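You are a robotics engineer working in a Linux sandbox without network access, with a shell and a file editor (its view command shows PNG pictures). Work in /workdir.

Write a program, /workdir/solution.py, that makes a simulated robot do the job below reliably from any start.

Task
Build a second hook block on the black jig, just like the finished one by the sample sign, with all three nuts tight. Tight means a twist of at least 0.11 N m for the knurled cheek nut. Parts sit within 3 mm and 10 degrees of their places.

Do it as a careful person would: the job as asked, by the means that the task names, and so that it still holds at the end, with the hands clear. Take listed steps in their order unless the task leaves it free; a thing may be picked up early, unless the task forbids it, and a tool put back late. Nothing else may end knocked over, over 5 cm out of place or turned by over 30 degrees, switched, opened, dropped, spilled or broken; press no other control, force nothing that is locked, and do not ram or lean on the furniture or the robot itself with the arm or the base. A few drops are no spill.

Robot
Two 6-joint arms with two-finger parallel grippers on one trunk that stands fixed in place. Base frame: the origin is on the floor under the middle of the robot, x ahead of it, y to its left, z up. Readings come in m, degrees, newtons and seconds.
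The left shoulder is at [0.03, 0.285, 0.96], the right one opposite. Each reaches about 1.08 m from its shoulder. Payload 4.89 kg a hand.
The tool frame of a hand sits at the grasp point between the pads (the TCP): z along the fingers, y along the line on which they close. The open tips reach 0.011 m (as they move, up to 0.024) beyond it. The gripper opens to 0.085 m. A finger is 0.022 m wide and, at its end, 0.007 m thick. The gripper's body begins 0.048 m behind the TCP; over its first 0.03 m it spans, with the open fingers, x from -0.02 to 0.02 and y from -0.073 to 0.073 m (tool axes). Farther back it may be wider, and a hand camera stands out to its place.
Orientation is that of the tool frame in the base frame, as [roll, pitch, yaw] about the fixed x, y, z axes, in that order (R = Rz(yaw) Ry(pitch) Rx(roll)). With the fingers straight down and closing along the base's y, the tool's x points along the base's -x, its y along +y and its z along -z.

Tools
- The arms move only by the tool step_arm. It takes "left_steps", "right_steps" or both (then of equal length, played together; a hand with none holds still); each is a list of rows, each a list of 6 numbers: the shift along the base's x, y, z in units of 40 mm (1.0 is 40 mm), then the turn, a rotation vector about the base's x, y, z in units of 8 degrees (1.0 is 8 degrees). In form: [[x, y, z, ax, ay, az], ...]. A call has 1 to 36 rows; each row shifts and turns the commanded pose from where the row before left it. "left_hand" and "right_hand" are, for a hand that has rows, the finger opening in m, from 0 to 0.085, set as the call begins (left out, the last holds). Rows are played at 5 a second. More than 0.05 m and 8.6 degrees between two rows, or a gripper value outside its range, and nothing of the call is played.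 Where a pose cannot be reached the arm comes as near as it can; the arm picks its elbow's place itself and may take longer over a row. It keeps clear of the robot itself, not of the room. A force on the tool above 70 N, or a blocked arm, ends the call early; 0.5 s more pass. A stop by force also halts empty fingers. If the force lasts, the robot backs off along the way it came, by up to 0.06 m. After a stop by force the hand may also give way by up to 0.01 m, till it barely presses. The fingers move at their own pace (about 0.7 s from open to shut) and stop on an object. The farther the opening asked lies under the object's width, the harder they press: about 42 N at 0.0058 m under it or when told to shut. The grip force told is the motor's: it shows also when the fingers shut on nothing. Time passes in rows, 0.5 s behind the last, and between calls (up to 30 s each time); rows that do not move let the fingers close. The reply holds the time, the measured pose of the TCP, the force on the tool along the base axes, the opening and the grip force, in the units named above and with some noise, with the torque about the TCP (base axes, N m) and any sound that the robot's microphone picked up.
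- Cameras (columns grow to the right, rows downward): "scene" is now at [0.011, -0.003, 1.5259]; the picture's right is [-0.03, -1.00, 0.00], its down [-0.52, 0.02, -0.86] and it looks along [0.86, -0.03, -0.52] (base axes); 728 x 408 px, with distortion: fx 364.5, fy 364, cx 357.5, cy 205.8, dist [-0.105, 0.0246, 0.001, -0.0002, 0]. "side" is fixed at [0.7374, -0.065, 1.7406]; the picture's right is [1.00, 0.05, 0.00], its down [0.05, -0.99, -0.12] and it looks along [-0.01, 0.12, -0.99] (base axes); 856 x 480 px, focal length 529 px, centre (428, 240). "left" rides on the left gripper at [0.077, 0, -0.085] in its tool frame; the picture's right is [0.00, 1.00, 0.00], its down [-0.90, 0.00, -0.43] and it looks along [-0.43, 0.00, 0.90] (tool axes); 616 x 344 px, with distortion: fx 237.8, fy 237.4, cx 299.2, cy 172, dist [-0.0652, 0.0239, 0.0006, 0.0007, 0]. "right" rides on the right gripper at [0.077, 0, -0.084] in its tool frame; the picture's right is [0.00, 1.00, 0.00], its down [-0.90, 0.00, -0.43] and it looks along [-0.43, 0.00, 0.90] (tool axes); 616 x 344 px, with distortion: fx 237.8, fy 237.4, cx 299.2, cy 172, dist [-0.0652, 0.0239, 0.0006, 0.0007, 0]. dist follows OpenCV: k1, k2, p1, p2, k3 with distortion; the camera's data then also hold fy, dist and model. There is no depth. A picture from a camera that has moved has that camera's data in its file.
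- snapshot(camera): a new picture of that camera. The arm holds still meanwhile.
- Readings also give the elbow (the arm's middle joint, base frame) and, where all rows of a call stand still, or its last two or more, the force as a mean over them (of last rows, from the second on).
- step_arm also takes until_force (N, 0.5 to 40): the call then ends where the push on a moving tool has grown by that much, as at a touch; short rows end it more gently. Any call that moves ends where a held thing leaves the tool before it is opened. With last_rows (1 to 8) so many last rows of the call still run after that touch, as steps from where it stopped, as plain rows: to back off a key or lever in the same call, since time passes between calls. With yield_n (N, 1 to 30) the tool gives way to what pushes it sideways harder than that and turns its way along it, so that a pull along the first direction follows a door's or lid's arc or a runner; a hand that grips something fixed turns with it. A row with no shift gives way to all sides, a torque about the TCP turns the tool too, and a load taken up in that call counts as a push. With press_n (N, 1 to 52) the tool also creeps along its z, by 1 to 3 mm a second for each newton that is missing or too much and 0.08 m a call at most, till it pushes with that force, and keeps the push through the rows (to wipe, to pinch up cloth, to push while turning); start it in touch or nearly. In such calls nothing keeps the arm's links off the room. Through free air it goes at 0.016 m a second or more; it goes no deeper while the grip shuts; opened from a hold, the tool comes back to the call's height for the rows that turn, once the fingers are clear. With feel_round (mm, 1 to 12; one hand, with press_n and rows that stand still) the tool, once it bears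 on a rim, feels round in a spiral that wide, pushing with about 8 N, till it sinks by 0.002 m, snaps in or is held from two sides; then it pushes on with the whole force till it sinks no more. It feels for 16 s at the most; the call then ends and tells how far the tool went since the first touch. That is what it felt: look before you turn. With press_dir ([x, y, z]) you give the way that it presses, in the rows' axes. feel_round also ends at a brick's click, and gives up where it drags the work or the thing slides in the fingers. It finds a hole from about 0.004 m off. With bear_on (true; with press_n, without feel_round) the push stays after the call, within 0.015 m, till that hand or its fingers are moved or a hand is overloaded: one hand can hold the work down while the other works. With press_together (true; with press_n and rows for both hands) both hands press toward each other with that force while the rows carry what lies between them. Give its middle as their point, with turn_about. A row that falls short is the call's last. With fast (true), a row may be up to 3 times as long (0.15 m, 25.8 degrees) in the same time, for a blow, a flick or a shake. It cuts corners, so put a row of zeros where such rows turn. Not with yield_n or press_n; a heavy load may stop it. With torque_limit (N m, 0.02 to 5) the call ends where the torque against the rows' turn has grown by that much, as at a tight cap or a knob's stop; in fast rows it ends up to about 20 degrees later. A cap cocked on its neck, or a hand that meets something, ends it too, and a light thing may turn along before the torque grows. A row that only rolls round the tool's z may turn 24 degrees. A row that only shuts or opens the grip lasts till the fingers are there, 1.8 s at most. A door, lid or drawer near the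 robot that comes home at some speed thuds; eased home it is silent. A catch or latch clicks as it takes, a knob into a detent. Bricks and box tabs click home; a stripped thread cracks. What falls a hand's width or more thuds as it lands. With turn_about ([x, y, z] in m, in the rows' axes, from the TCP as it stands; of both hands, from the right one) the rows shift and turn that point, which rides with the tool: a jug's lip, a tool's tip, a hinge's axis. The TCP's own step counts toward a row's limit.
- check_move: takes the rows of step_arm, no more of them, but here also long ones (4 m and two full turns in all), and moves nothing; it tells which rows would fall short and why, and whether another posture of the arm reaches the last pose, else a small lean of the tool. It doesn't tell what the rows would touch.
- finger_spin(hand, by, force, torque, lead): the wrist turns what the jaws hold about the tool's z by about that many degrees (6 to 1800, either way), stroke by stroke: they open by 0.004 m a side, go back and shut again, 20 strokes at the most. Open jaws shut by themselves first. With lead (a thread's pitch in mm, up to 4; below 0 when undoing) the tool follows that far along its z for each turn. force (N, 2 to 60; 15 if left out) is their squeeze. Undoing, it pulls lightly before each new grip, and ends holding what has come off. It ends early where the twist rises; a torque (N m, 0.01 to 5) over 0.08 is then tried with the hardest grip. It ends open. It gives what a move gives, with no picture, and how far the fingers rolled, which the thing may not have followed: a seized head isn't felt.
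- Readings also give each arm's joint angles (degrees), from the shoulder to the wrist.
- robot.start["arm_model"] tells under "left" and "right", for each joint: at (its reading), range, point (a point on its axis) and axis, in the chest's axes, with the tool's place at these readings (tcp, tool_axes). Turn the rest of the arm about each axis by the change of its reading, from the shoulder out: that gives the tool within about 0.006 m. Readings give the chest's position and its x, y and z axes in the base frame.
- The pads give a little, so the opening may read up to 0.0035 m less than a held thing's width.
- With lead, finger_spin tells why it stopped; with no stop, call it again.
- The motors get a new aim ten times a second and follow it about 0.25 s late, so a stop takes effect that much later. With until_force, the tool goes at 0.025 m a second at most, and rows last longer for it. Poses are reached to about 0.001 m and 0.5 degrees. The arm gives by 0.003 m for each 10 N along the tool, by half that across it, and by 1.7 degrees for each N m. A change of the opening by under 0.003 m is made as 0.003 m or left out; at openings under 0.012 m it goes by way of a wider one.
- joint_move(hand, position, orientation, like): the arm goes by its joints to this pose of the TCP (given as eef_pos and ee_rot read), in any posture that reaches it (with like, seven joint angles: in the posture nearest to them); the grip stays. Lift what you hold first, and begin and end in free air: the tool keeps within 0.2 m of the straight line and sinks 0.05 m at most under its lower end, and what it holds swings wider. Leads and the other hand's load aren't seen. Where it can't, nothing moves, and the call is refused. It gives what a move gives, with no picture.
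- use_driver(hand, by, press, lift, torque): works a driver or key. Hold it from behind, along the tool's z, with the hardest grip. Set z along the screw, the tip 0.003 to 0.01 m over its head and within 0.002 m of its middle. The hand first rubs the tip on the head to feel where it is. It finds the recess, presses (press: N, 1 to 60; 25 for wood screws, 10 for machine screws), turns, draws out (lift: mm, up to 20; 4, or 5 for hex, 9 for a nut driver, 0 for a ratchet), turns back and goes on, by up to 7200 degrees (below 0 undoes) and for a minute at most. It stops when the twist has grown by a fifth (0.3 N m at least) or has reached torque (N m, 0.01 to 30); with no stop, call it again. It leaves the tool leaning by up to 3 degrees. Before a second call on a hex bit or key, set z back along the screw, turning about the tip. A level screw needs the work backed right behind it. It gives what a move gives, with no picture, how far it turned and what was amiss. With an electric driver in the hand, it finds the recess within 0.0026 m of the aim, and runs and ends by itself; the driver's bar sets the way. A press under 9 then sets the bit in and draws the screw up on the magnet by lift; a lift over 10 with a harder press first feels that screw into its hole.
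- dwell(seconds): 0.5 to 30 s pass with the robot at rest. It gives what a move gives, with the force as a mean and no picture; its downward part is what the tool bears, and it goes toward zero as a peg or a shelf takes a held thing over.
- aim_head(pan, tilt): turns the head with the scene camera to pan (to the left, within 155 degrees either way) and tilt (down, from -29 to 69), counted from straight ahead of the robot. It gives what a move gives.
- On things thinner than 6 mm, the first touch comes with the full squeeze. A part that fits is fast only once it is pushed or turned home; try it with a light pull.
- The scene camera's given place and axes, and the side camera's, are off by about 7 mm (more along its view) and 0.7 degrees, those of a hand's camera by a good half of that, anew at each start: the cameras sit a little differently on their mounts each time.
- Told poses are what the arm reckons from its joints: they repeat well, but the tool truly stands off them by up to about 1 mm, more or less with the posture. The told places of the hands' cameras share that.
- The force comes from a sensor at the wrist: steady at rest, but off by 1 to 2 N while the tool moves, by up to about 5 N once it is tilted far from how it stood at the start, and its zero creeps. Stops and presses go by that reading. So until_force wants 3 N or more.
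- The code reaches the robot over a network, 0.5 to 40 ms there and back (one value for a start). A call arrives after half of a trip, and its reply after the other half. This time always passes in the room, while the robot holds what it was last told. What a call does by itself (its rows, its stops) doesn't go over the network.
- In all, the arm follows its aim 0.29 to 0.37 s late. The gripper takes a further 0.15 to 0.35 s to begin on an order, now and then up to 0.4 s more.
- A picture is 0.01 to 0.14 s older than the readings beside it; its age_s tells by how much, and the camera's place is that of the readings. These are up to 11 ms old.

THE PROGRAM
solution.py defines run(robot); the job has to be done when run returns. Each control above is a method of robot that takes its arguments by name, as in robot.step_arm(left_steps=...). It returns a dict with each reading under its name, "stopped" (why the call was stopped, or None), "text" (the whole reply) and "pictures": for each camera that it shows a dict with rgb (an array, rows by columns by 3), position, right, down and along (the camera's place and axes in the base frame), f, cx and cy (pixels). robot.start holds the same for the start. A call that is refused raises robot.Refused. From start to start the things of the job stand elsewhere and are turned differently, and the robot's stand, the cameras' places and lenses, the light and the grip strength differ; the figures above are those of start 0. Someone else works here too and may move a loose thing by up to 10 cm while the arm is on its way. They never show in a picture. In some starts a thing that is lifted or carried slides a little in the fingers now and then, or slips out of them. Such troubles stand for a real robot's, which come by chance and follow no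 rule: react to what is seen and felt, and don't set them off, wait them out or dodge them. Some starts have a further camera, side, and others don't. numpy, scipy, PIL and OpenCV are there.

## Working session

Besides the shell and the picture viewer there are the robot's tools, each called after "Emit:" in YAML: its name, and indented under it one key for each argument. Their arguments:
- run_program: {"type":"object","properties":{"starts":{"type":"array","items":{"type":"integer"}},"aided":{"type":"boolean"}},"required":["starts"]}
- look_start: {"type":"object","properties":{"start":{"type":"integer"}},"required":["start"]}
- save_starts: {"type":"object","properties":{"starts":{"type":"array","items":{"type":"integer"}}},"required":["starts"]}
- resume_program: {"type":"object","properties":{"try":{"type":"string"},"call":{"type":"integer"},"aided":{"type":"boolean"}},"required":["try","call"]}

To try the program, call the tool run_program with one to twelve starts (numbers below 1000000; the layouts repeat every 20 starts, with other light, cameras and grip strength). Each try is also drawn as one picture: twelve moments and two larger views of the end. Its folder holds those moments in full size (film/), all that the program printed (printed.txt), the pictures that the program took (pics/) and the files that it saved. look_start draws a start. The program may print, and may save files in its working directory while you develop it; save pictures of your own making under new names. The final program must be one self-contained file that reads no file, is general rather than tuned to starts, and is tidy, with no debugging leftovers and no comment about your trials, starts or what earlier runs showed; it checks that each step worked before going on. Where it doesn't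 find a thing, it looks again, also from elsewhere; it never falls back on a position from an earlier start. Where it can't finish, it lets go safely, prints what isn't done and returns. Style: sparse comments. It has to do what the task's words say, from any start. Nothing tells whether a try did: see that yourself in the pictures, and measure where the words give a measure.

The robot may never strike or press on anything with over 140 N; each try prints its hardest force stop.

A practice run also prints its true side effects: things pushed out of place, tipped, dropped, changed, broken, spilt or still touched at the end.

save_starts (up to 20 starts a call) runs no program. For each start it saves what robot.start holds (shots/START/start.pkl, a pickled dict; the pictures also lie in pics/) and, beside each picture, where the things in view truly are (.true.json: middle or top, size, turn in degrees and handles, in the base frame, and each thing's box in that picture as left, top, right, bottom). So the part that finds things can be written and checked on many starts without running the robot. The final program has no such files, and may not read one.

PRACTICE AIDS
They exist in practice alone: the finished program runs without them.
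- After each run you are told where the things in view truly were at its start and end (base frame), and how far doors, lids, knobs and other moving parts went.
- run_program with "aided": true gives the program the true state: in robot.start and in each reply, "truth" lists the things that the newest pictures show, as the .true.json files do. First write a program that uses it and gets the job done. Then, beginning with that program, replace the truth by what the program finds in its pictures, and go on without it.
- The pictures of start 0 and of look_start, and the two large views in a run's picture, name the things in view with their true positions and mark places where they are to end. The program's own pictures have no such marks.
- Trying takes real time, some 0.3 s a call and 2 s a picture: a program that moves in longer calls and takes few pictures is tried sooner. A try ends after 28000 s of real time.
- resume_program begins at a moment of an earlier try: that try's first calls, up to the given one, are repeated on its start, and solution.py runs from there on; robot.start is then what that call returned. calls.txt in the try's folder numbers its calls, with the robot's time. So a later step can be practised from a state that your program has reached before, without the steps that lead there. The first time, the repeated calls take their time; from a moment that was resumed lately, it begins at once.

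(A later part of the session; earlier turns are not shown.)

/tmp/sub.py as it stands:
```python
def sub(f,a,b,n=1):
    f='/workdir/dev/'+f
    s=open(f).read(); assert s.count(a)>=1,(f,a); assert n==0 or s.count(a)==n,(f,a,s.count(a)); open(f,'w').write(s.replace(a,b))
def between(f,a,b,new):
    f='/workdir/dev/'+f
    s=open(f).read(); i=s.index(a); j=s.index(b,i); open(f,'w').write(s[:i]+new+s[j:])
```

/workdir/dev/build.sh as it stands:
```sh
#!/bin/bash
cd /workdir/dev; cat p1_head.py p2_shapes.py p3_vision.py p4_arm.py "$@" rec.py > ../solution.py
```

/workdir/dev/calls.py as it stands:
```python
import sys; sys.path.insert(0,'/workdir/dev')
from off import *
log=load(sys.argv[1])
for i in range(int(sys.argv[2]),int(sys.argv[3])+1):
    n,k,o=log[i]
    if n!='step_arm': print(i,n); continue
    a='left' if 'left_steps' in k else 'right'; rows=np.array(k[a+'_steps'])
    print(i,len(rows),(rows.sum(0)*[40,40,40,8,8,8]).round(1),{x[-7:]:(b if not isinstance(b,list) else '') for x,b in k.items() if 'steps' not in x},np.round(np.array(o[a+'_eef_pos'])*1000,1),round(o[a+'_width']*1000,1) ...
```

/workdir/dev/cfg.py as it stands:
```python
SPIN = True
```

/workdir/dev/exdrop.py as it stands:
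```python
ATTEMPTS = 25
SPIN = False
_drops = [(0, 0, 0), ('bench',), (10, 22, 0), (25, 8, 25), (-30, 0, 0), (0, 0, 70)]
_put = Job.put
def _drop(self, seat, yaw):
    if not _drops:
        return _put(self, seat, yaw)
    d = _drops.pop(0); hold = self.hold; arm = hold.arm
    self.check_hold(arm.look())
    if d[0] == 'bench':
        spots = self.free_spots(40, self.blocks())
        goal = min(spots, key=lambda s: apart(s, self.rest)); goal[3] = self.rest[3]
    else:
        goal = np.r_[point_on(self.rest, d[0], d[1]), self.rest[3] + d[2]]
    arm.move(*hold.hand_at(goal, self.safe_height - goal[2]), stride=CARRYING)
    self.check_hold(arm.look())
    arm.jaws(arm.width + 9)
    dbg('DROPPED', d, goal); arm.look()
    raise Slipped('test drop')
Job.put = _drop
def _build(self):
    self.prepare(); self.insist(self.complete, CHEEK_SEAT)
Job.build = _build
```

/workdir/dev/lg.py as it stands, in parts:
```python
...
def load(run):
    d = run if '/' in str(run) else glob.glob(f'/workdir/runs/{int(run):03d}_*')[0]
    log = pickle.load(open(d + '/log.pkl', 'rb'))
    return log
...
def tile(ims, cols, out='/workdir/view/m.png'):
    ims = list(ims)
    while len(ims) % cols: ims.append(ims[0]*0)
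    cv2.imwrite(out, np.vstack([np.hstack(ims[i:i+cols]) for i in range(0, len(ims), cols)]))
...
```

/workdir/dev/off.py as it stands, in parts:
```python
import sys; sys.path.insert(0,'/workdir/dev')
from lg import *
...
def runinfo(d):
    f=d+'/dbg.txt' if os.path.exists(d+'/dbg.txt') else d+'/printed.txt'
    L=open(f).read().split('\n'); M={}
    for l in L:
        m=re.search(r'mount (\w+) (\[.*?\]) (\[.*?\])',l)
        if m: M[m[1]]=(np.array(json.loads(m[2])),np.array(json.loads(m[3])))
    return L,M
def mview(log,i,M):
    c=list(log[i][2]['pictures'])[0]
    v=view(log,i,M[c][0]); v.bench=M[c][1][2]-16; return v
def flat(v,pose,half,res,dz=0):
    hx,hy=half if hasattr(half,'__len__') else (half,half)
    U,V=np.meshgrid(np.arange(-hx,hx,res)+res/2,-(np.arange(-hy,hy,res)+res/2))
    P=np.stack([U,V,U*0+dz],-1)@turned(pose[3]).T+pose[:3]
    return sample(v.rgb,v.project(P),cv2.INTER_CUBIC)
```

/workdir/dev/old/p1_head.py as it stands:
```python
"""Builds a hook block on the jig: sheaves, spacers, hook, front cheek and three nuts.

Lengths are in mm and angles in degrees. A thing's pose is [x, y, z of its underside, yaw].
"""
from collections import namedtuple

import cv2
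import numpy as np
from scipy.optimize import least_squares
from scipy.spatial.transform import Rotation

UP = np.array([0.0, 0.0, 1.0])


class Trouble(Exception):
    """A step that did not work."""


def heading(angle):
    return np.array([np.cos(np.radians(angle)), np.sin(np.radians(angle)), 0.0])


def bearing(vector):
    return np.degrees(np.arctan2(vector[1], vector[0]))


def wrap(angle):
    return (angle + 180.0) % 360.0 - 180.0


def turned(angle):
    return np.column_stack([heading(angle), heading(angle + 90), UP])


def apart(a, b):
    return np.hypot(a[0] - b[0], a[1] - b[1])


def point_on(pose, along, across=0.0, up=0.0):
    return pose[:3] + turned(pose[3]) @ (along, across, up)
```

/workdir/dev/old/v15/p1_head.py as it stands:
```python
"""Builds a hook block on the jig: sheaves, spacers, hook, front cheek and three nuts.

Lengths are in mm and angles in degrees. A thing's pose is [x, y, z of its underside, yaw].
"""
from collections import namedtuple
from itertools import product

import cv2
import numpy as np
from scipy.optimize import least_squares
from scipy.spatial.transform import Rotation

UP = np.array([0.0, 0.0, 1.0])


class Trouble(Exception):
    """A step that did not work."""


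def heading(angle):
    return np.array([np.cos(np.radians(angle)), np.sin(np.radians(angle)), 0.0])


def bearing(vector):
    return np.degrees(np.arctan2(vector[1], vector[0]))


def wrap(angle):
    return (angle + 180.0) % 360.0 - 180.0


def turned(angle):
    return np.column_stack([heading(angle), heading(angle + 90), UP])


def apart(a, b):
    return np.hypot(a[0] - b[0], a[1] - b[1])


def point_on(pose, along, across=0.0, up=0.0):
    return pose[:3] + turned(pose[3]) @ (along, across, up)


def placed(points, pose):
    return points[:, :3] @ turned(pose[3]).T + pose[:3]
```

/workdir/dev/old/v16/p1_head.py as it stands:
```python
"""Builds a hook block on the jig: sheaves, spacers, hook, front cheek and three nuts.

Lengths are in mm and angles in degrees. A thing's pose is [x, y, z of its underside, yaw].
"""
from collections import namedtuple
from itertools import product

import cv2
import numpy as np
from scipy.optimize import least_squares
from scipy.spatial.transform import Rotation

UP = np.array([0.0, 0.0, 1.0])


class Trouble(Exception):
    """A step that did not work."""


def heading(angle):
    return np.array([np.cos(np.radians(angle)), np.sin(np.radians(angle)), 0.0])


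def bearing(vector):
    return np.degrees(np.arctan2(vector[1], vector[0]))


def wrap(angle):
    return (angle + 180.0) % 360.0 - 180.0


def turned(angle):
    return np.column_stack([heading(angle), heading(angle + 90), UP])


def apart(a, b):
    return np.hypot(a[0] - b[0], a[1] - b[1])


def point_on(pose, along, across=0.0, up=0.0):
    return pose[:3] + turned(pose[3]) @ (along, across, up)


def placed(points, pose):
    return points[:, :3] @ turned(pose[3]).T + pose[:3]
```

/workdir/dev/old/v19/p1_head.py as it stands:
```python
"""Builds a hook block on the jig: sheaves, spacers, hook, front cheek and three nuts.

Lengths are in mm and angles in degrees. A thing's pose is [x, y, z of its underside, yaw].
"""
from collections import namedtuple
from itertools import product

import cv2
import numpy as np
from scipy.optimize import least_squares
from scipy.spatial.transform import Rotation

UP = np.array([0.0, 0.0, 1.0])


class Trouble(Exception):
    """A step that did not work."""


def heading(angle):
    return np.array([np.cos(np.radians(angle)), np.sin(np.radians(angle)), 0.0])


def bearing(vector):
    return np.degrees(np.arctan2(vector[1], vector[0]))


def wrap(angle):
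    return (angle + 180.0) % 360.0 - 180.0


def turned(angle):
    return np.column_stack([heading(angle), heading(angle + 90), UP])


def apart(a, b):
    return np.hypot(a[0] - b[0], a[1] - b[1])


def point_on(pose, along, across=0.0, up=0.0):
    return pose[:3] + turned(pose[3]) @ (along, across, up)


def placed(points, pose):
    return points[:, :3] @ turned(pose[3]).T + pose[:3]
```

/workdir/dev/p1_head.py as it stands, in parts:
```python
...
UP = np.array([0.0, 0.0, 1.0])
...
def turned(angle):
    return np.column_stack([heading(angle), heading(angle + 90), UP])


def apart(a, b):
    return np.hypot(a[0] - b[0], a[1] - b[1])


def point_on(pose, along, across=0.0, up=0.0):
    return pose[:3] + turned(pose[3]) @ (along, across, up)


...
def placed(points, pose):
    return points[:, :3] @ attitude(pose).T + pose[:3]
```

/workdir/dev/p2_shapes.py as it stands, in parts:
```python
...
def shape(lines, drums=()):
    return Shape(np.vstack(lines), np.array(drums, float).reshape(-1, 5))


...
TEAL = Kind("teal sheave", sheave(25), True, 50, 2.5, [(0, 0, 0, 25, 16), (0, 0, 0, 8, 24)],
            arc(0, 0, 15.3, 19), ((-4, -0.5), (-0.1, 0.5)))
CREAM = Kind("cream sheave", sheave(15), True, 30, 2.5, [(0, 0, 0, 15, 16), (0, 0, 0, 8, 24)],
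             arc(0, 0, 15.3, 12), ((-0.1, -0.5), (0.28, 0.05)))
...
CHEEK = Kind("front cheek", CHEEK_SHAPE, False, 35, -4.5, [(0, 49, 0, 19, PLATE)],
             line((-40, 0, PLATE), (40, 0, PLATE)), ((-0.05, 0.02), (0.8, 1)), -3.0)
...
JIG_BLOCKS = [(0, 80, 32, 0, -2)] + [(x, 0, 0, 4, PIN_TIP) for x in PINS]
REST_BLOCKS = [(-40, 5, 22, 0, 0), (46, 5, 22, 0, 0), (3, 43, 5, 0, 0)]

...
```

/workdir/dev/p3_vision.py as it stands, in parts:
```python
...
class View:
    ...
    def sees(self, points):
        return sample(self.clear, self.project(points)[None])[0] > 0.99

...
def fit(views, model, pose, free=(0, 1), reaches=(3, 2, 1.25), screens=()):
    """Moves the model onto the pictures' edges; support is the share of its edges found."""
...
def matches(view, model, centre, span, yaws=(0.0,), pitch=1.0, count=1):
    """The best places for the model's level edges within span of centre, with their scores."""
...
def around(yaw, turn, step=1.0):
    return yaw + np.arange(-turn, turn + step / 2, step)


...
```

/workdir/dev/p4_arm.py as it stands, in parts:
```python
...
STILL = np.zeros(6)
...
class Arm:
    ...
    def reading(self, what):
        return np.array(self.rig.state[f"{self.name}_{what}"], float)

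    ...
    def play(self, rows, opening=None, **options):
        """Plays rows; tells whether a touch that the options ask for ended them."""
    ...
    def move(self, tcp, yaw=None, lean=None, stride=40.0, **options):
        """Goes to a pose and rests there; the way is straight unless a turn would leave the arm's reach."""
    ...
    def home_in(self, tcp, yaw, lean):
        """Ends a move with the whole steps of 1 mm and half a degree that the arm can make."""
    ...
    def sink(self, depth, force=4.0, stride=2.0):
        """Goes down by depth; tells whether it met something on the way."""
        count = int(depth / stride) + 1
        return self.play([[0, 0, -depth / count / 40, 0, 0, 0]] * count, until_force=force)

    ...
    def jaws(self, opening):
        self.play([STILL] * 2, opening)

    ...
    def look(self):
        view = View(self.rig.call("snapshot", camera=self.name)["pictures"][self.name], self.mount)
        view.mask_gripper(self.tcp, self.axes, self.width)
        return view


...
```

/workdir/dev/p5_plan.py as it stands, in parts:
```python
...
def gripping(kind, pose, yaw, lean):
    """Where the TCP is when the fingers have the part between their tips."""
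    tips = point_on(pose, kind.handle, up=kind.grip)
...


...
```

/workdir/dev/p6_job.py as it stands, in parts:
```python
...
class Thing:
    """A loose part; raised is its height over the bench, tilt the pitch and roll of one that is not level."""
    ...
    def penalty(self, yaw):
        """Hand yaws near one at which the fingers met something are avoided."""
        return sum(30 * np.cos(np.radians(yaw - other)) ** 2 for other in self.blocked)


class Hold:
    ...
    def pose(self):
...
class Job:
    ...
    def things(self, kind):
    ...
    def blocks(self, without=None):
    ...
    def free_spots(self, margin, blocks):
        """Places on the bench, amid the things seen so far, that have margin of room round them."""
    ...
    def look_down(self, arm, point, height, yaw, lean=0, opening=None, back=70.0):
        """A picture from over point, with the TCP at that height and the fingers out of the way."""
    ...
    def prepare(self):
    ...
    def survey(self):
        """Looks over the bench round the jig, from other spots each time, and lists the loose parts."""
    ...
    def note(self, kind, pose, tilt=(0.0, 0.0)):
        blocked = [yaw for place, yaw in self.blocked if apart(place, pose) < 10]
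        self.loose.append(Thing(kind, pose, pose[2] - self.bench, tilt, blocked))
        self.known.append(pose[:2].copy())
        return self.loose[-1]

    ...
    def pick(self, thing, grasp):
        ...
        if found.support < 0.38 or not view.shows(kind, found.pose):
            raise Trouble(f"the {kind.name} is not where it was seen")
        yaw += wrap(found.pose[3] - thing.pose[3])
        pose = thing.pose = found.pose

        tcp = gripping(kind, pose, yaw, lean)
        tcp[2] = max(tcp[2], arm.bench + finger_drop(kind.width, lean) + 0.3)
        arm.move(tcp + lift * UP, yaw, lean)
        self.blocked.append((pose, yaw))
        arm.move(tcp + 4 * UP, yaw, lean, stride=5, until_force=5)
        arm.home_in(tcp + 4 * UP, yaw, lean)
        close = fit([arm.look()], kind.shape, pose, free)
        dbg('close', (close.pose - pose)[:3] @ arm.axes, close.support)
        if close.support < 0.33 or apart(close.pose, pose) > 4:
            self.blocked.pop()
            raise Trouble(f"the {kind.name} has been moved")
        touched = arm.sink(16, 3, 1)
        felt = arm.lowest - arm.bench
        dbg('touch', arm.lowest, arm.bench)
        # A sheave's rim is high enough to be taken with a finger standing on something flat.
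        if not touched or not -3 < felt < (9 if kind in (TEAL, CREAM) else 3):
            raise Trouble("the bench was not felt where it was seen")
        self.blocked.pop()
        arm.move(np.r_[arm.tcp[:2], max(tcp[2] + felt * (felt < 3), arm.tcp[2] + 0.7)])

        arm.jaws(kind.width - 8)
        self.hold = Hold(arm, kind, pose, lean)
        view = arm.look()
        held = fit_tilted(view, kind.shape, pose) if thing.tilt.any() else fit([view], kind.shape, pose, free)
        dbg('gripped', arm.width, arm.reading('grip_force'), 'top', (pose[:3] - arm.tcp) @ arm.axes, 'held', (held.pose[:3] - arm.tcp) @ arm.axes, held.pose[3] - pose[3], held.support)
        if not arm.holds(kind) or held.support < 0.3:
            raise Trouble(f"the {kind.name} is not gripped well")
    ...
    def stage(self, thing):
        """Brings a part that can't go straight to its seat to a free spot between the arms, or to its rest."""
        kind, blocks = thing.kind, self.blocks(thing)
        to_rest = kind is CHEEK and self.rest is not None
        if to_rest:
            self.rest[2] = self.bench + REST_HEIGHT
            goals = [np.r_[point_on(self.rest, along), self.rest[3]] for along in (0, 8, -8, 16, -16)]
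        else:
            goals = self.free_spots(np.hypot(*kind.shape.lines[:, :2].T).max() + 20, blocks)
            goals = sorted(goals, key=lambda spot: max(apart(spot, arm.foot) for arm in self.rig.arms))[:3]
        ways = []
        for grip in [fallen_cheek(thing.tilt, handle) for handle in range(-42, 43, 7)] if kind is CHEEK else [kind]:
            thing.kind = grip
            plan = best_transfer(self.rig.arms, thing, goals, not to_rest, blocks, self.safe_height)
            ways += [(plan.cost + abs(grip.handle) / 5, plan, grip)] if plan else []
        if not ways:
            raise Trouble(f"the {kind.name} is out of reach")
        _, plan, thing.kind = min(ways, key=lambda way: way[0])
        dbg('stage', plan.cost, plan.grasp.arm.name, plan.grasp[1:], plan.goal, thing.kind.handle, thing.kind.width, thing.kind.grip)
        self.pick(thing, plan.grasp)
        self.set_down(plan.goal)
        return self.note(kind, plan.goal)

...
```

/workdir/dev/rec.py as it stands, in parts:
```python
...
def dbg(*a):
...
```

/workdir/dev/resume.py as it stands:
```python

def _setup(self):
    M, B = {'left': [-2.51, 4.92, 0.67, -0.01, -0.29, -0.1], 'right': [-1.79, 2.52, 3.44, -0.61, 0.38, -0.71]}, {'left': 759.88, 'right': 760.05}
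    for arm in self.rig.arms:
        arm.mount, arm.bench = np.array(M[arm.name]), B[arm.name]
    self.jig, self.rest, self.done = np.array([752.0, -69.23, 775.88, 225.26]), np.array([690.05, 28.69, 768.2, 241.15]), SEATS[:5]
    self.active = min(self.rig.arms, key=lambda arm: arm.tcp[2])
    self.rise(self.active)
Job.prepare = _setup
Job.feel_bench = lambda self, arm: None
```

Emit:
resume_program:
  try: "019_start76"
  call: 168

```text
start 76: the program ran to its end; ended at 1734 s after 766 calls; force stops 0; side effects: none; picture: runs/020_start76/film.png
truly, at the start (base frame, m): small cream sheave middle [0.88, 0.007, 0.772], turned 48.0 degrees; large teal sheave middle [0.95, 0.089, 0.772], turned -82.0 degrees; hook spacer middle [0.626, -0.044, 0.764], turned -3.0 degrees; red hook middle [0.828, 0.188, 0.764], turned 51.0 degrees; hook spacer middle [0.832, 0.1, 0.764], turned 176.0 degrees; front cheek middle [0.69, 0.03, 0.77], turned -119.0 degrees; knurled cheek nut middle [0.612, -0.1, 0.765], turned 54.0 degrees; knurled cheek nut middle [0.579, -0.07, 0.765], turned -146.0 degrees; knurled cheek nut middle [0.523, -0.132, 0.765], turned -35.0 degrees; kitchen scale middle [0.697, -0.392, 0.769], turned -135.0 degrees; kitchen scale tare button middle [0.597, -0.371, 0.779], slid to -0.0 (shut 0.0, open 0.002); broken mainspring middle [0.709, -0.254, 0.764], turned -135.0 degrees; zero button middle [0.817, -0.244, 0.783], slid to -0.0 (shut 0.0, open 0.003); sample sign middle [0.615, -0.269, 0.773], turned -135.0 degrees; hand tachometer middle [0.834, -0.233, 0.772], turned 33.0 degrees; cheek rest middle [0.688, 0.026, 0.764], turned -119.0 degrees
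truly, at the end (base frame, m): small cream sheave middle [0.786, -0.035, 0.788], turned 62.0 degrees; large teal sheave middle [0.753, -0.067, 0.788], turned -52.0 degrees; hook spacer middle [0.716, -0.105, 0.78], turned -1.0 degrees; red hook middle [0.701, -0.12, 0.787], turned -135.0 degrees; hook spacer middle [0.715, -0.106, 0.797], turned -140.0 degrees; front cheek middle [0.706, 0.011, 0.77], turned -119.0 degrees; knurled cheek nut middle [0.612, -0.1, 0.765], turned 54.0 degrees; knurled cheek nut middle [0.579, -0.071, 0.765], turned -146.0 degrees; knurled cheek nut middle [0.523, -0.132, 0.765], turned -35.0 degrees; kitchen scale tare button middle [0.597, -0.371, 0.779], slid to -0.0 (shut 0.0, open 0.002); finished hook block middle [0.563, -0.222, 0.779], turned -135.0 degrees; sample sign middle [0.615, -0.269, 0.773], turned -135.0 degrees; kitchen scale middle [0.697, -0.392, 0.769], turned -135.0 degrees; broken mainspring middle [0.709, -0.254, 0.764], turned -135.0 degrees
truly, parts that move: kitchen scale tare button slides from 0 (shut) to 2 (open) mm: -0 at the start, -0 to -0 on the way, -0 at the end; zero button slides from 0 (shut) to 3 (open) mm: -0 at the start, -0 to -0 on the way, -0 at the end; tachometer spindle turns from 0 (shut) to 360 (open) degrees: -0 at the start, -0 to -0 on the way, -0 at the end; tachometer pointer turns from 0 (shut) to 270 (open) degrees: 0 at the start, 0 to 0 on the way, 0 at the end
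[46] the front cheek has slid in the fingers
[86] test drop
[139] test drop
[166] the bench was not felt where it was seen
[194] the bench was not felt where it was seen
[222] the bench was not felt where it was seen
[251] the bench was not felt where it was seen
[280] the bench was not felt where it was seen
[308] the bench was not felt where it was seen
[336] the bench was not felt where it was seen
[364] the bench was not felt where it was seen
[394] the bench was not felt where it was seen
[422] the bench was not felt where it was seen
[451] the bench was not felt where it was seen
[479] the bench was not felt where it was seen
[508] the bench was not felt where it was seen
[536] the bench was not felt where it was seen
[565] the bench was not felt where it was seen
[593] the bench was not felt where it was seen
[621] the bench was not felt where it was seen
[650] the bench was not felt where it was seen
[678] the bench was not felt where it was seen
[706] the bench was not felt where it was seen
[735] the bench was not felt where it was seen
[763] the bench was not felt where it was seen
Not finished: the bench was not felt where it was seen; front cheek not fitted; middle nut not fitted; wide end nut not fitted; hook end nut not fitted
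cpu 298.0
```

```bash
cd /workdir; head -62 runs/020_start76/dbg.txt | grep -v "seen nut\|\] jig" | cut -c1-230; python3 dev/lg.py runs/020_start76 0.62 4 - 22:50 84:87 137:141 160:166
```

```text
[17] seen front cheek [710.66, 34.23, 768.88, 204.42] 0.51 [710.17, 34.88, 767.54, 204.43, 0.76, -11.88] 0.89
[17] stage 6.29 right (np.float64(204.42628384929662), 0) [697.77, 42.7, 768.88, 241.15] 21 31.77 -8.12
[20] found front cheek 0.64 [710.71, 35.82, 767.71, 204.41] 0.8 eye [12.88, -2.26, -153.43]
[24] close [-0.5, 0.53, 0.0] 0.69
[25] touch 759.88 760.05
[28] gripped 32.8 24.3 top [-20.73, -0.29, 16.36] held [-21.29, 0.33, 15.74] -0.62 0.69
[35] === plan front cheek 7.69 right (np.float64(241.15), 0) -15.89
[37] found front cheek 0.64 [698.79, 43.04, 769.05, 241.5] 0.82 eye [13.23, -0.55, -154.74]
[40] close [0.02, 0.15, 0.0] 0.78
[41] touch 759.94 760.05
[44] gripped 35.2 21.8 top [3.37, 0.64, 18.24] held [3.31, 0.35, 18.24] -0.31 0.54
[46] held 34.8 [0.05, -0.6, 0.0] -0.27 0.2
[46] !!! TROUBLE the front cheek has slid in the fingers [700.6, 45.4, 840.5] 34.8
[70] seen front cheek [701.02, 45.58, 769.05, 241.37] 0.84 [701.05, 45.59, 768.99, 241.36, -0.08, 0.81] 0.88
[70] === plan front cheek 15.91 right (np.float64(241.36619949089692), 0) -15.75
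[73] found front cheek 0.68 [701.79, 46.32, 769.05, 241.44] 0.83 eye [15.09, -1.83, -154.83]
[76] close [-0.24, 0.24, -0.0] 0.72
[77] touch 759.96 760.05
[80] gripped 35.2 22.0 top [2.97, -0.49, 18.56] held [2.67, 0.24, 18.57] 0.39 0.64
[82] held 35.2 [0.1, -0.3, -0.0] -0.03 0.72
[84] held 35.2 [0.45, 0.05, -0.0] 0.05 0.75
[85] DROPPED ('bench',) [617.4, -34.88, 760.05, 241.15]
[86] !!! TROUBLE test drop [619.1, -32.3, 840.8] 44.4
[106] seen front cheek [614.3, -31.9, 769.05, 243.92] 0.63 [614.9, -31.85, 766.27, 242.98, -4.68, -2.73] 0.87
[106] stage 1.9 right (np.float64(242.98385685028245), 0) [697.77, 42.7, 769.05, 241.15] 0 34.12 -5.31
[109] found front cheek 0.66 [614.8, -31.66, 766.27, 242.93] 0.83 eye [12.76, -2.14, -156.88]
[113] close [-0.4, 0.09, -0.0] 0.74
[114] touch 759.95 760.05
[117] gripped 34.8 24.9 top [-0.24, 0.3, 18.03] held [-0.22, 0.07, 17.7] -0.14 0.71
[124] === plan front cheek 7.69 right (np.float64(241.15), 0) -15.56
[126] found front cheek 0.65 [699.08, 43.13, 769.05, 240.72] 0.8 eye [13.27, -0.93, -154.91]
[129] close [-0.15, 0.27, -0.0] 0.67
[130] touch 759.76 760.05
[133] gripped 35.2 21.2 top [3.37, -0.59, 18.16] held [3.39, 0.0, 18.16] 0.42 0.68
[135] held 35.2 [0.18, 0.19, 0.0] -0.02 0.71
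[137] held 35.2 [0.49, 0.12, 0.0] 0.04 0.73
[138] DROPPED (10, 22, 0) [704.49, 9.32, 769.05, 241.15]
[139] !!! TROUBLE test drop [706.3, 12.5, 840.3] 44.4
[159] seen front cheek [705.83, 10.24, 769.05, 241.02] 0.86 [705.84, 10.07, 768.62, 241.01, -0.18, -0.52] 0.89
[159] stage 45.49 right (np.float64(241.0224575267563), 32) [697.77, 42.7, 769.05, 241.15] 42 30.77 -4.5
[162] found front cheek 0.63 [706.12, 11.4, 769.05, 241.23] 0.81 eye [13.77, -2.95, -133.57]
[165] close [-0.7, 0.34, 0.43] 0.77
[166] touch 767.36 760.05
[166] !!! TROUBLE the bench was not felt where it was seen [683.4, -29.7, 792.2] 45.2
[187] seen front cheek [705.45, 10.32, 769.05, 241.07] 0.86 [705.37, 10.3, 769.25, 241.13, 0.37, -0.83] 0.89
```

View /workdir/view/m.png

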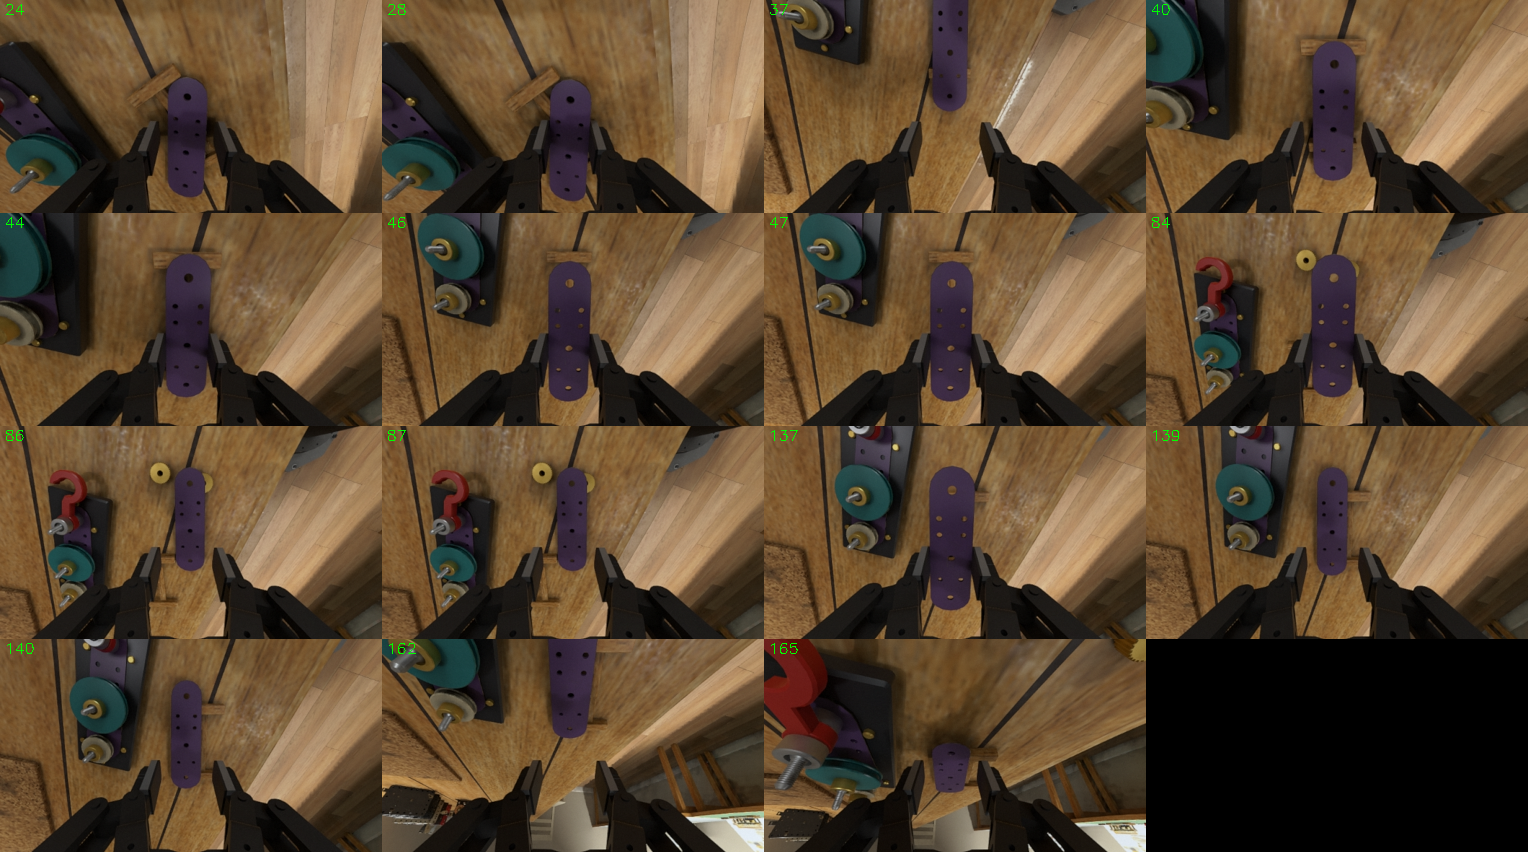

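```bash
cd /workdir; grep -h -o '{[^{}]*cheek rest[^{}]*}' -r shots --include=*.true.json | head -2; python3 - <<'E'
import sys; sys.path.insert(0,'/workdir/dev')
from off import *
d='/workdir/runs/020_start76'; log=load(d); L,M=runinfo('/workdir/runs/019_start76')
snaps=[i for i,(n,k,o) in enumerate(log) if n=='snapshot' and 88<i<=106]
rest=np.array([690.45, 29.77, 769.05, 241.23])
ims=[]
for i in snaps:
    v=mview(log,i,M)
    if v.sees(placed(CHEEK.shape.lines,rest)).mean()<0.95 or apart(v.eye,rest)>170: continue
    im=flat(v,rest,(70,40),0.17).clip(0,255).astype(np.uint8)[:,:,::-1].copy()
    for x in range(-60,61,10):
        for y in range(-30,31,10): cv2.circle(im,(int((x+70)/0.17),int((40-y)/0.17)),2 if x or y else 4,(0,255,0),-1)
    cv2.putText(im,f"{i} eye {((v.eye-rest[:3])@turned(rest[3])).round()}",(4,14),0,0.5,(0,255,255),1); ims.append(im)
tile(ims[:4],2)
E
```

```text
{"name": "cheek rest", "centre": [0.741, 0.075, 0.764], "size": [0.096, 0.044, 0.009], "yaw": -114.0, "tilt": 0, "foot_top_z": [0.76, 0.769], "box": [423, 225, 493, 286]}
{"name": "cheek rest", "centre": [0.741, 0.075, 0.764], "size": [0.096, 0.044, 0.009], "yaw": -114.0, "tilt": 0, "foot_top_z": [0.76, 0.769], "box": [348, 187, 380, 207]}
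```

View /workdir/view/m.png

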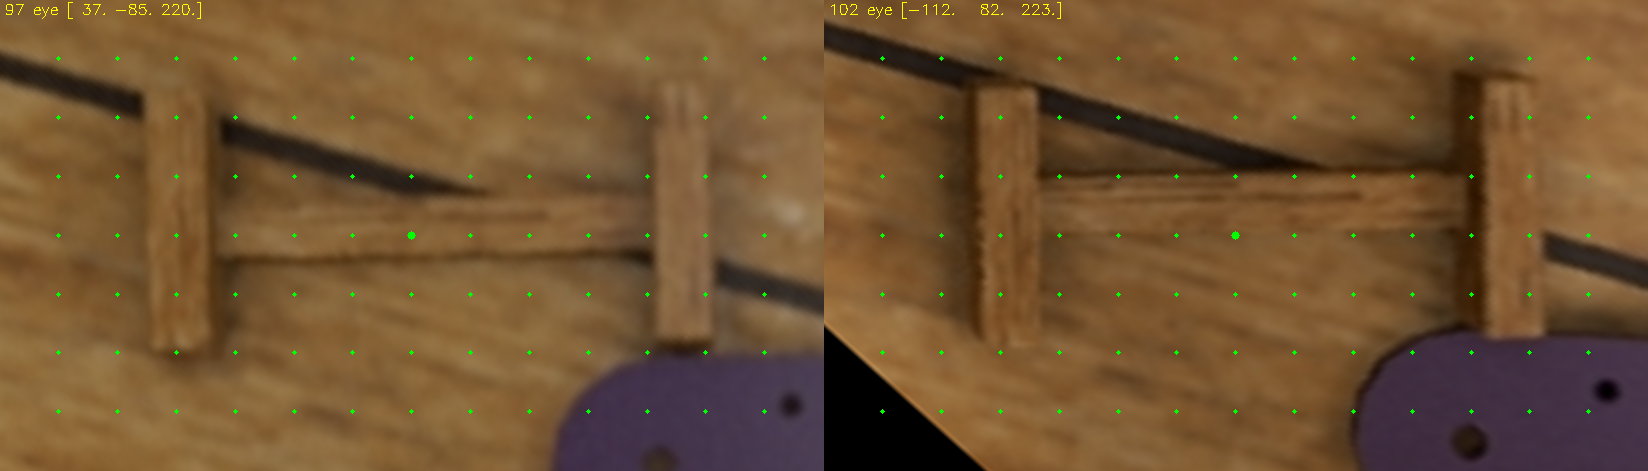

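```bash
cd /workdir/dev; python3 - <<'E'
import sys; sys.path.insert(0,'/tmp')
from sub import *
sub('p2_shapes.py','(3, 43, 5, 0, 0)]','(3, 43, 5, 0, -6.5)]')
sub('p6_job.py','''        """Hand yaws near one at which the fingers met something are avoided."""
        return sum(30 * np.cos(np.radians(yaw - other)) ** 2 for other in self.blocked)
''','''        """Grips near one at which the fingers met something are avoided."""
        handle = point_on(self.pose, self.kind.handle)
        return sum(30 * np.cos(np.radians(yaw - other)) ** 2
                   for place, other in self.blocked if apart(place, handle) < 10)
''')
sub('p6_job.py','''        blocked = [yaw for place, yaw in self.blocked if apart(place, pose) < 10]
        self.loose.append(Thing(kind, pose, pose[2] - self.bench, tilt, blocked))
''','''        self.loose.append(Thing(kind, pose, pose[2] - self.bench, tilt, self.blocked))
''')
sub('p6_job.py','self.blocked.append((pose, yaw))','self.blocked.append((point_on(pose, kind.handle), yaw))')
sub('p6_job.py','''        # A sheave's rim is high enough to be taken with a finger standing on something flat.
        if not touched or not -3 < felt < (9 if kind in (TEAL, CREAM) else 3):
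''','''        # A sheave's rim or a raised part can be taken with a finger standing on something flat.
        if not touched or not -3 < felt < (9 if kind in (TEAL, CREAM) else max(3, thing.raised + kind.grip + 1)):
''')
sub('p6_job.py','felt * (felt < 3)','felt * (felt < 2)')
sub('p6_job.py','for along in (0, 8, -8, 16, -16)]','for along in (3, 10, -4, 17, -10)]')
sub('exdrop.py','ATTEMPTS = 25','ATTEMPTS = 10')
sub('exdrop.py',"_drops = [(0, 0, 0), ('bench',), (10, 22, 0), (25, 8, 25), (-30, 0, 0), (0, 0, 70)]","_drops = [(25, 8, 25), (0, 0, 70), (-35, 0, 0), ('bench',)]")
sub('exdrop.py',"""        spots = self.free_spots(40, self.blocks())
        goal = min(spots, key=lambda s: apart(s, self.rest)); goal[3] = self.rest[3]
""","""        goal = np.array([820, 110, 760, self.rest[3]])
""")
E
grep -n "kind in (TEAL" p6_job.py; ./build.sh p5_plan.py p6_job.py cfg.py resume.py exdrop.py
```

```text
402:        if not touched or not -3 < felt < (9 if kind in (TEAL, CREAM) else max(3, thing.raised + kind.grip + 1)):
```

```bash
cd /workdir; wc -l runs/020_start76/calls.txt; sed -n '1,2p;138,141p;306,309p' runs/020_start76/calls.txt | cut -c1-100; python3 dev/calls.py runs/020_start76 137 140 | cut -c1-150; python3 -c "
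import sys; sys.path.insert(0,'dev')
from lg import *
log=load('runs/020_start76'); print([log[i][2].get('time') for i in (138,139,140)])"
```

```text
934 runs/020_start76/calls.txt
1 2.7 s step_arm
2 5.0 s step_arm
138 280.8 s step_arm
139 284.9 s step_arm
140 284.9 s snapshot
141 286.3 s step_arm
306 566.8 s step_arm
307 566.9 s snapshot
308 566.9 s snapshot
309 569.1 s step_arm
137 snapshot
138 2 [0. 0. 0. 0. 0. 0.] {'ht_hand': 0.0442} [706.3  12.5 840.3] 44.4 0.0 [-0.8, 0.5, 0.4] -0.01 
139 snapshot
140 snapshot
[566.8, None, None]
```

Emit:
resume_program:
  try: "020_start76"
  call: 306

```text
start 76: the program ran to its end; ended at 1126 s after 313 calls; force stops 0; side effects: none; picture: runs/021_start76/film.png
truly, at the start (base frame, m): small cream sheave middle [0.88, 0.007, 0.772], turned 48.0 degrees; large teal sheave middle [0.95, 0.089, 0.772], turned -82.0 degrees; hook spacer middle [0.626, -0.044, 0.764], turned -3.0 degrees; red hook middle [0.828, 0.188, 0.764], turned 51.0 degrees; hook spacer middle [0.832, 0.1, 0.764], turned 176.0 degrees; front cheek middle [0.69, 0.03, 0.77], turned -119.0 degrees; knurled cheek nut middle [0.612, -0.1, 0.765], turned 54.0 degrees; knurled cheek nut middle [0.579, -0.07, 0.765], turned -146.0 degrees; knurled cheek nut middle [0.523, -0.132, 0.765], turned -35.0 degrees; kitchen scale middle [0.697, -0.392, 0.769], turned -135.0 degrees; kitchen scale tare button middle [0.597, -0.371, 0.779], slid to -0.0 (shut 0.0, open 0.002); broken mainspring middle [0.709, -0.254, 0.764], turned -135.0 degrees; zero button middle [0.817, -0.244, 0.783], slid to -0.0 (shut 0.0, open 0.003); sample sign middle [0.615, -0.269, 0.773], turned -135.0 degrees; hand tachometer middle [0.834, -0.233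, 0.772], turned 33.0 degrees; cheek rest middle [0.688, 0.026, 0.764], turned -119.0 degrees
truly, at the end (base frame, m): small cream sheave middle [0.786, -0.035, 0.788], turned 62.0 degrees; large teal sheave middle [0.753, -0.067, 0.788], turned -52.0 degrees; hook spacer middle [0.716, -0.105, 0.78], turned -1.0 degrees; red hook middle [0.701, -0.12, 0.787], turned -135.0 degrees; hook spacer middle [0.715, -0.106, 0.797], turned -140.0 degrees; front cheek middle [0.767, 0.061, 0.761], turned -109.0 degrees; knurled cheek nut middle [0.612, -0.1, 0.765], turned 54.0 degrees; knurled cheek nut middle [0.579, -0.071, 0.765], turned -146.0 degrees; knurled cheek nut middle [0.523, -0.132, 0.765], turned -35.0 degrees; kitchen scale tare button middle [0.597, -0.371, 0.779], slid to -0.0 (shut 0.0, open 0.002); finished hook block middle [0.563, -0.222, 0.779], turned -135.0 degrees; sample sign middle [0.615, -0.269, 0.773], turned -135.0 degrees; kitchen scale middle [0.697, -0.392, 0.769], turned -135.0 degrees; broken mainspring middle [0.709, -0.254, 0.764], turned -135.0 degrees; cheek rest middle [0.605, -0.054, 0.77], turned -116.0 degrees
truly, parts that move: kitchen scale tare button slides from 0 (shut) to 2 (open) mm: -0 at the start, -0 to -0 on the way, -0 at the end; zero button slides from 0 (shut) to 3 (open) mm: -0 at the start, -0 to -0 on the way, -0 at the end; tachometer spindle turns from 0 (shut) to 360 (open) degrees: -0 at the start, -0 to -0 on the way, -0 at the end; tachometer pointer turns from 0 (shut) to 270 (open) degrees: 0 at the start, 0 to 0 on the way, 0 at the end
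[23] the front cheek has been moved
[54] the front cheek is not gripped well
[87] the front cheek is not gripped well
[118] the front cheek is not gripped well
[150] the front cheek is not gripped well
[182] the front cheek is not gripped well
[216] the front cheek is not gripped well
[248] the front cheek is not gripped well
[279] the front cheek is not gripped well
[310] the front cheek is not gripped well
Not finished: the front cheek is not gripped well; front cheek not fitted; middle nut not fitted; wide end nut not fitted; hook end nut not fitted
cpu 114.3
```

```bash
cd /workdir; head -42 runs/021_start76/dbg.txt | grep -v "seen nut\|\] jig" | cut -c1-230; python3 dev/calls.py runs/021_start76 18 24 | cut -c1-170; python3 dev/calls.py runs/021_start76 48 57 | cut -c1-170; python3 dev/lg.py runs/021_start76 0.62 4 - 18:26 45:56 78:87
```

```text
[17] seen front cheek [693.91, 35.97, 759.88, 239.9] 0.84 [693.83, 36.24, 761.34, 240.08, 1.09, 0.34] 0.89
[17] === plan front cheek 4.82 right (np.float64(239.90391516313585), 0) -14.64
[20] found front cheek 0.66 [694.51, 36.74, 760.05, 240.1] 0.79 eye [14.17, -0.46, -163.16]
[23] close [-0.56, -0.47, 0.0] 0.1
[23] !!! TROUBLE the front cheek has been moved [696.2, 39.4, 787.4] 49.2
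[44] seen front cheek [762.41, 59.06, 760.05, 239.45] 0.86 [761.99, 59.2, 761.39, 239.14, -1.0, 1.21] 0.88
[44] === plan front cheek 4.82 right (np.float64(239.4504244316833), 0) -13.82
[47] found front cheek 0.65 [762.45, 59.73, 760.05, 239.78] 0.81 eye [17.31, 0.04, -162.98]
[50] close [-0.28, 0.06, 0.0] 0.74
[51] touch 760.06 760.05
[54] gripped 27.6 0.6 top [3.46, 0.21, 25.55] held [2.83, 0.54, 25.55] 1.89 0.64
[54] !!! TROUBLE the front cheek is not gripped well [764.4, 62.6, 785.6] 27.6
[75] seen front cheek [762.3, 59.24, 760.05, 241.24] 0.82 [761.88, 60.4, 762.59, 241.87, 1.68, 2.03] 0.84
[75] === plan front cheek 5.43 right (np.float64(241.23688588121678), 0) -15.66
[78] found front cheek 0.63 [762.71, 60.2, 760.05, 241.41] 0.8 eye [18.85, -0.52, -163.99]
[83] close [-0.24, 0.19, -0.0] 0.7
[84] touch 759.98 760.05
[87] gripped 27.2 0.2 top [2.86, 0.2, 25.74] held [2.26, -0.48, 25.75] 1.37 0.65
[87] !!! TROUBLE the front cheek is not gripped well [764.2, 62.6, 785.8] 27.2
[108] seen front cheek [763.52, 59.16, 760.05, 242.59] 0.86 [763.19, 59.28, 760.35, 242.43, 0.09, 2.47] 0.88
[108] === plan front cheek 6.08 right (np.float64(242.59155452622753), 0) -16.93
[111] found front cheek 0.62 [763.87, 60.28, 760.05, 242.48] 0.78 eye [17.33, 0.74, -163.86]
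[114] close [-0.06, 0.2, 0.0] 0.74
[115] touch 760.01 760.05
[118] gripped 26.8 0.0 top [2.99, 0.15, 25.55] held [2.75, 0.09, 25.55] 1.75 0.64
[118] !!! TROUBLE the front cheek is not gripped well [765.4, 62.8, 785.6] 26.8
18 15 [-452.2  185.3  128.6   -0.1    0.4   44.7] {} [ 430.1  380.4 1019.9] 85.2 0.0 [0.1, -0.3, -0.3] -0.01 
19 17 [ 293.2  467.4 -179.5    0.2    0.2   60.3] {'ht_hand': 0.049} [723.2  88.3 839.9] 49.2 0.0 [-0.7, 0.3, 0.2] -0.01 
20 snapshot
21 4 [-27.2 -49.    5.5  -0.   -0.4   0. ] {} [696.   39.3 845.9] 49.2 0.1 [-0.4, 0.4, 0.0] -0.02 
22 14 [  0.    0.  -58.3  -0.1   0.    0. ] {'l_force': 5} [696.2  39.4 787.4] 49.2 0.0 [-0.5, 0.7, 0.3] 0.0 
23 snapshot
24 snapshot
48 4 [-25.6 -46.    5.6  -0.1  -0.3   0.2] {} [763.7  62.3 846. ] 49.2 0.0 [-0.4, 0.8, 0.1] -0.01 
49 14 [  0.3   0.  -58.4  -0.1   0.3   0.3] {'l_force': 5} [763.9  62.6 787.2] 49.2 0.0 [-0.6, 0.2, 0.2] -0.01 
50 snapshot
51 17 [  0.   0. -16.   0.   0.   0.] {'l_force': 3} [764.1  62.8 781.3] 49.2 0.1 [-0.4, 0.3, 0.7] -0.01 stopped in row 10 (right hand): the force on the t
52 3 [ 0.   0.   2.3  0.   0.1 -0. ] {} [763.7  62.7 783.4] 49.2 0.0 [-0.3, 0.2, -0.2] -0.01 
53 2 [0. 0. 0. 0. 0. 0.] {'ht_hand': 0.027} [764.4  62.6 785.6] 27.6 0.6 [-0.4, 0.0, 4.0] -0.02 
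54 snapshot
55 snapshot
56 6 [ 0.   0.  60.4 -0.  -0.1 -0. ] {} [764.4  62.9 843.6] 27.2 0.1 [-0.2, 0.5, -0.1] -0.02 
57 8 [  35.9 -116.8    7.4    0.    -0.2  -43.1] {'ht_hand': 0.085} [800.4 -54.  850.9] 85.2 0.2 [-0.5, 0.5, -0.2] -0.01 
```

View /workdir/view/m.png

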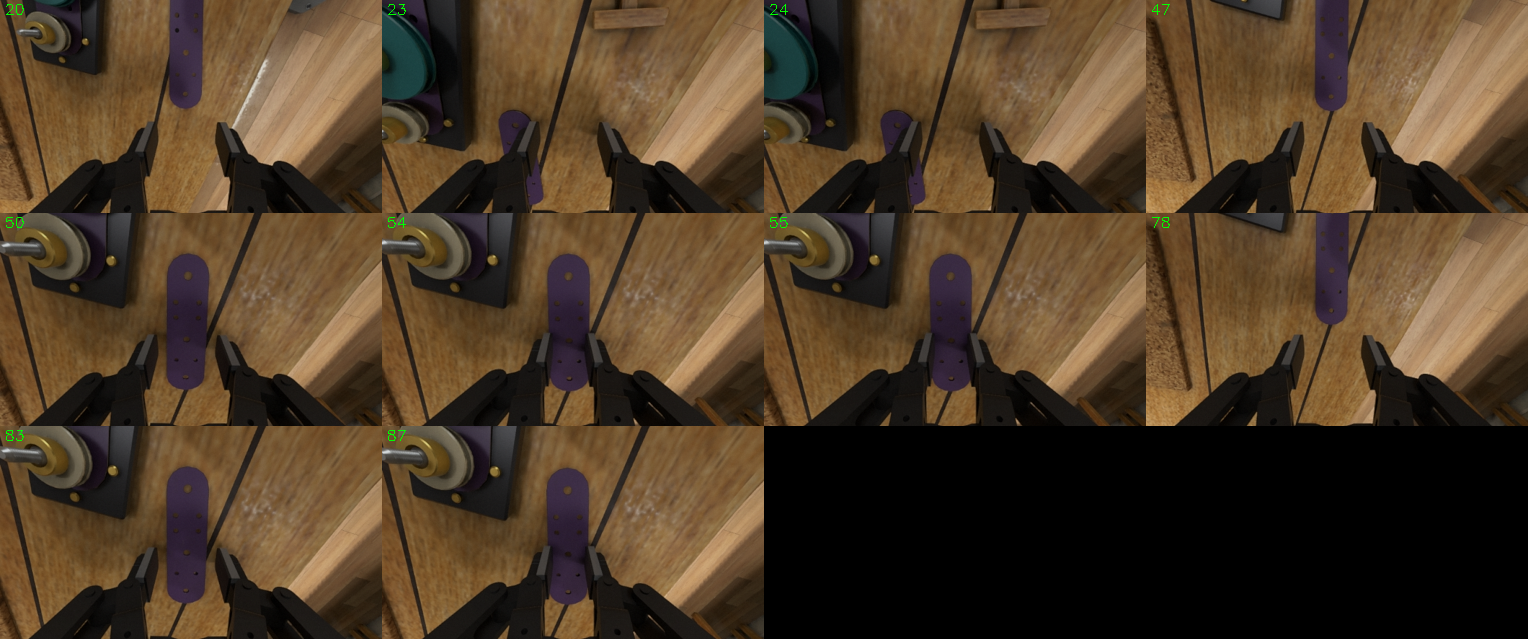

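```bash
cd /workdir/dev; cat > exflat.py <<'E'
def _build(self):
    self.prepare()
    arm = self.rig.right
    if arm.reading('grip_force') > 5: arm.jaws(arm.width + 9)
    self.survey()
    pose = self.things(CHEEK)[0].pose.copy(); pose[2] = arm.bench
    def show(tag):
        dbg(tag, 'low', round(arm.lowest - arm.bench, 1), 'w', arm.width, 'g', arm.reading('grip_force'), arm.reading('wrist_force'))
    for lean, depth, shut in ((0, 1, 2), (0, 3, 2), (0, 3, 8), (0, 7, 2), (0, 7, 8), (20, 1, 2), (20, 4, 2), (20, 4, 8)):
        yaw = pose[3]
        view = self.look_down(arm, pose, arm.bench + 80, yaw, lean, 41, 60)
        rough = matches(view, CHEEK.shape, pose, 25, around(pose[3], 12, 2), 0.7)[0]
        f = fit([view], CHEEK.shape, rough.pose, (0, 1, 3)); pose = f.pose; yaw = pose[3]
        dbg('=== lean', lean, 'depth', depth, 'shut', shut, f.pose, f.support)
        if f.support < 0.4: return
        tcp = gripping(CHEEK._replace(grip=0), pose, yaw, lean)
        arm.move(tcp + 30 * UP, yaw, lean); arm.move(tcp + 4 * UP, yaw, lean, stride=5); arm.home_in(tcp + 4 * UP, yaw, lean)
        arm.sink(12, 3, 1); show('touch')
        arm.play([[0, 0, -(depth - 0.6) / 40, 0, 0, 0], STILL, STILL]); show('down')
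        arm.jaws(35.2 - shut); show('shut')
        try:
            arm.play([[0, 0, 2 / 40, 0, 0, 0]] * 4 + [STILL] * 2); show('up 8')
            arm.play([[0, 0, 4 / 40, 0, 0, 0]] * 3 + [STILL] * 5); show('up 20')
            if arm.reading('grip_force') > 4:
                arm.look(); arm.sink(24, 3)
        except Slipped:
            show('slipped')
        arm.jaws(44)
Job.build = _build
E
./build.sh p5_plan.py p6_job.py cfg.py resume.py exflat.py; wc -l ../runs/021_start76/calls.txt
```

```text
619 ../runs/021_start76/calls.txt
```

Emit:
resume_program:
  try: "021_start76"
  call: 330

```text
start 76: the program ran to its end; ended at 668 s after 28 calls; force stops 0; side effects: none; picture: runs/022_start76/film.png
truly, at the start (base frame, m): small cream sheave middle [0.88, 0.007, 0.772], turned 48.0 degrees; large teal sheave middle [0.95, 0.089, 0.772], turned -82.0 degrees; hook spacer middle [0.626, -0.044, 0.764], turned -3.0 degrees; red hook middle [0.828, 0.188, 0.764], turned 51.0 degrees; hook spacer middle [0.832, 0.1, 0.764], turned 176.0 degrees; front cheek middle [0.69, 0.03, 0.77], turned -119.0 degrees; knurled cheek nut middle [0.612, -0.1, 0.765], turned 54.0 degrees; knurled cheek nut middle [0.579, -0.07, 0.765], turned -146.0 degrees; knurled cheek nut middle [0.523, -0.132, 0.765], turned -35.0 degrees; kitchen scale middle [0.697, -0.392, 0.769], turned -135.0 degrees; kitchen scale tare button middle [0.597, -0.371, 0.779], slid to -0.0 (shut 0.0, open 0.002); broken mainspring middle [0.709, -0.254, 0.764], turned -135.0 degrees; zero button middle [0.817, -0.244, 0.783], slid to -0.0 (shut 0.0, open 0.003); sample sign middle [0.615, -0.269, 0.773], turned -135.0 degrees; hand tachometer middle [0.834, -0.233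, 0.772], turned 33.0 degrees; cheek rest middle [0.688, 0.026, 0.764], turned -119.0 degrees
truly, at the end (base frame, m): small cream sheave middle [0.786, -0.035, 0.788], turned 62.0 degrees; large teal sheave middle [0.753, -0.067, 0.788], turned -52.0 degrees; hook spacer middle [0.716, -0.105, 0.78], turned -1.0 degrees; red hook middle [0.701, -0.12, 0.787], turned -135.0 degrees; hook spacer middle [0.715, -0.106, 0.797], turned -140.0 degrees; front cheek middle [0.761, 0.061, 0.761], turned -119.0 degrees; knurled cheek nut middle [0.612, -0.1, 0.765], turned 54.0 degrees; knurled cheek nut middle [0.579, -0.071, 0.765], turned -146.0 degrees; knurled cheek nut middle [0.523, -0.132, 0.765], turned -35.0 degrees; kitchen scale tare button middle [0.597, -0.371, 0.779], slid to -0.0 (shut 0.0, open 0.002); finished hook block middle [0.563, -0.222, 0.779], turned -135.0 degrees; sample sign middle [0.615, -0.269, 0.773], turned -135.0 degrees; kitchen scale middle [0.697, -0.392, 0.769], turned -135.0 degrees; broken mainspring middle [0.709, -0.254, 0.764], turned -135.0 degrees; cheek rest middle [0.605, -0.054, 0.77], turned -116.0 degrees
truly, parts that move: kitchen scale tare button slides from 0 (shut) to 2 (open) mm: -0 at the start, -0 to -0 on the way, -0 at the end; zero button slides from 0 (shut) to 3 (open) mm: -0 at the start, -0 to -0 on the way, -0 at the end; tachometer spindle turns from 0 (shut) to 360 (open) degrees: -0 at the start, -0 to -0 on the way, -0 at the end; tachometer pointer turns from 0 (shut) to 270 (open) degrees: 0 at the start, 0 to 0 on the way, 0 at the end
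Not finished: a part slipped from the fingers; front cheek not fitted; middle nut not fitted; wide end nut not fitted; hook end nut not fitted
cpu 11.0
```

```bash
cd /workdir; grep -v "seen nut" runs/022_start76/dbg.txt | cut -c1-150
```

```text
[18] seen front cheek [762.03, 58.92, 759.88, 239.47] 0.84 [762.33, 58.73, 760.2, 239.94, 0.48, 1.02] 0.86
[21] === lean 0 depth 1 shut 2 [762.42, 59.68, 760.05, 239.7] 0.81
[24] touch low 0.0 w 41.6 g 0.2 [-0.4, 0.5, 0.8]
[25] down low 0.0 w 41.6 g 0.1 [-0.6, 0.2, 0.4]
```

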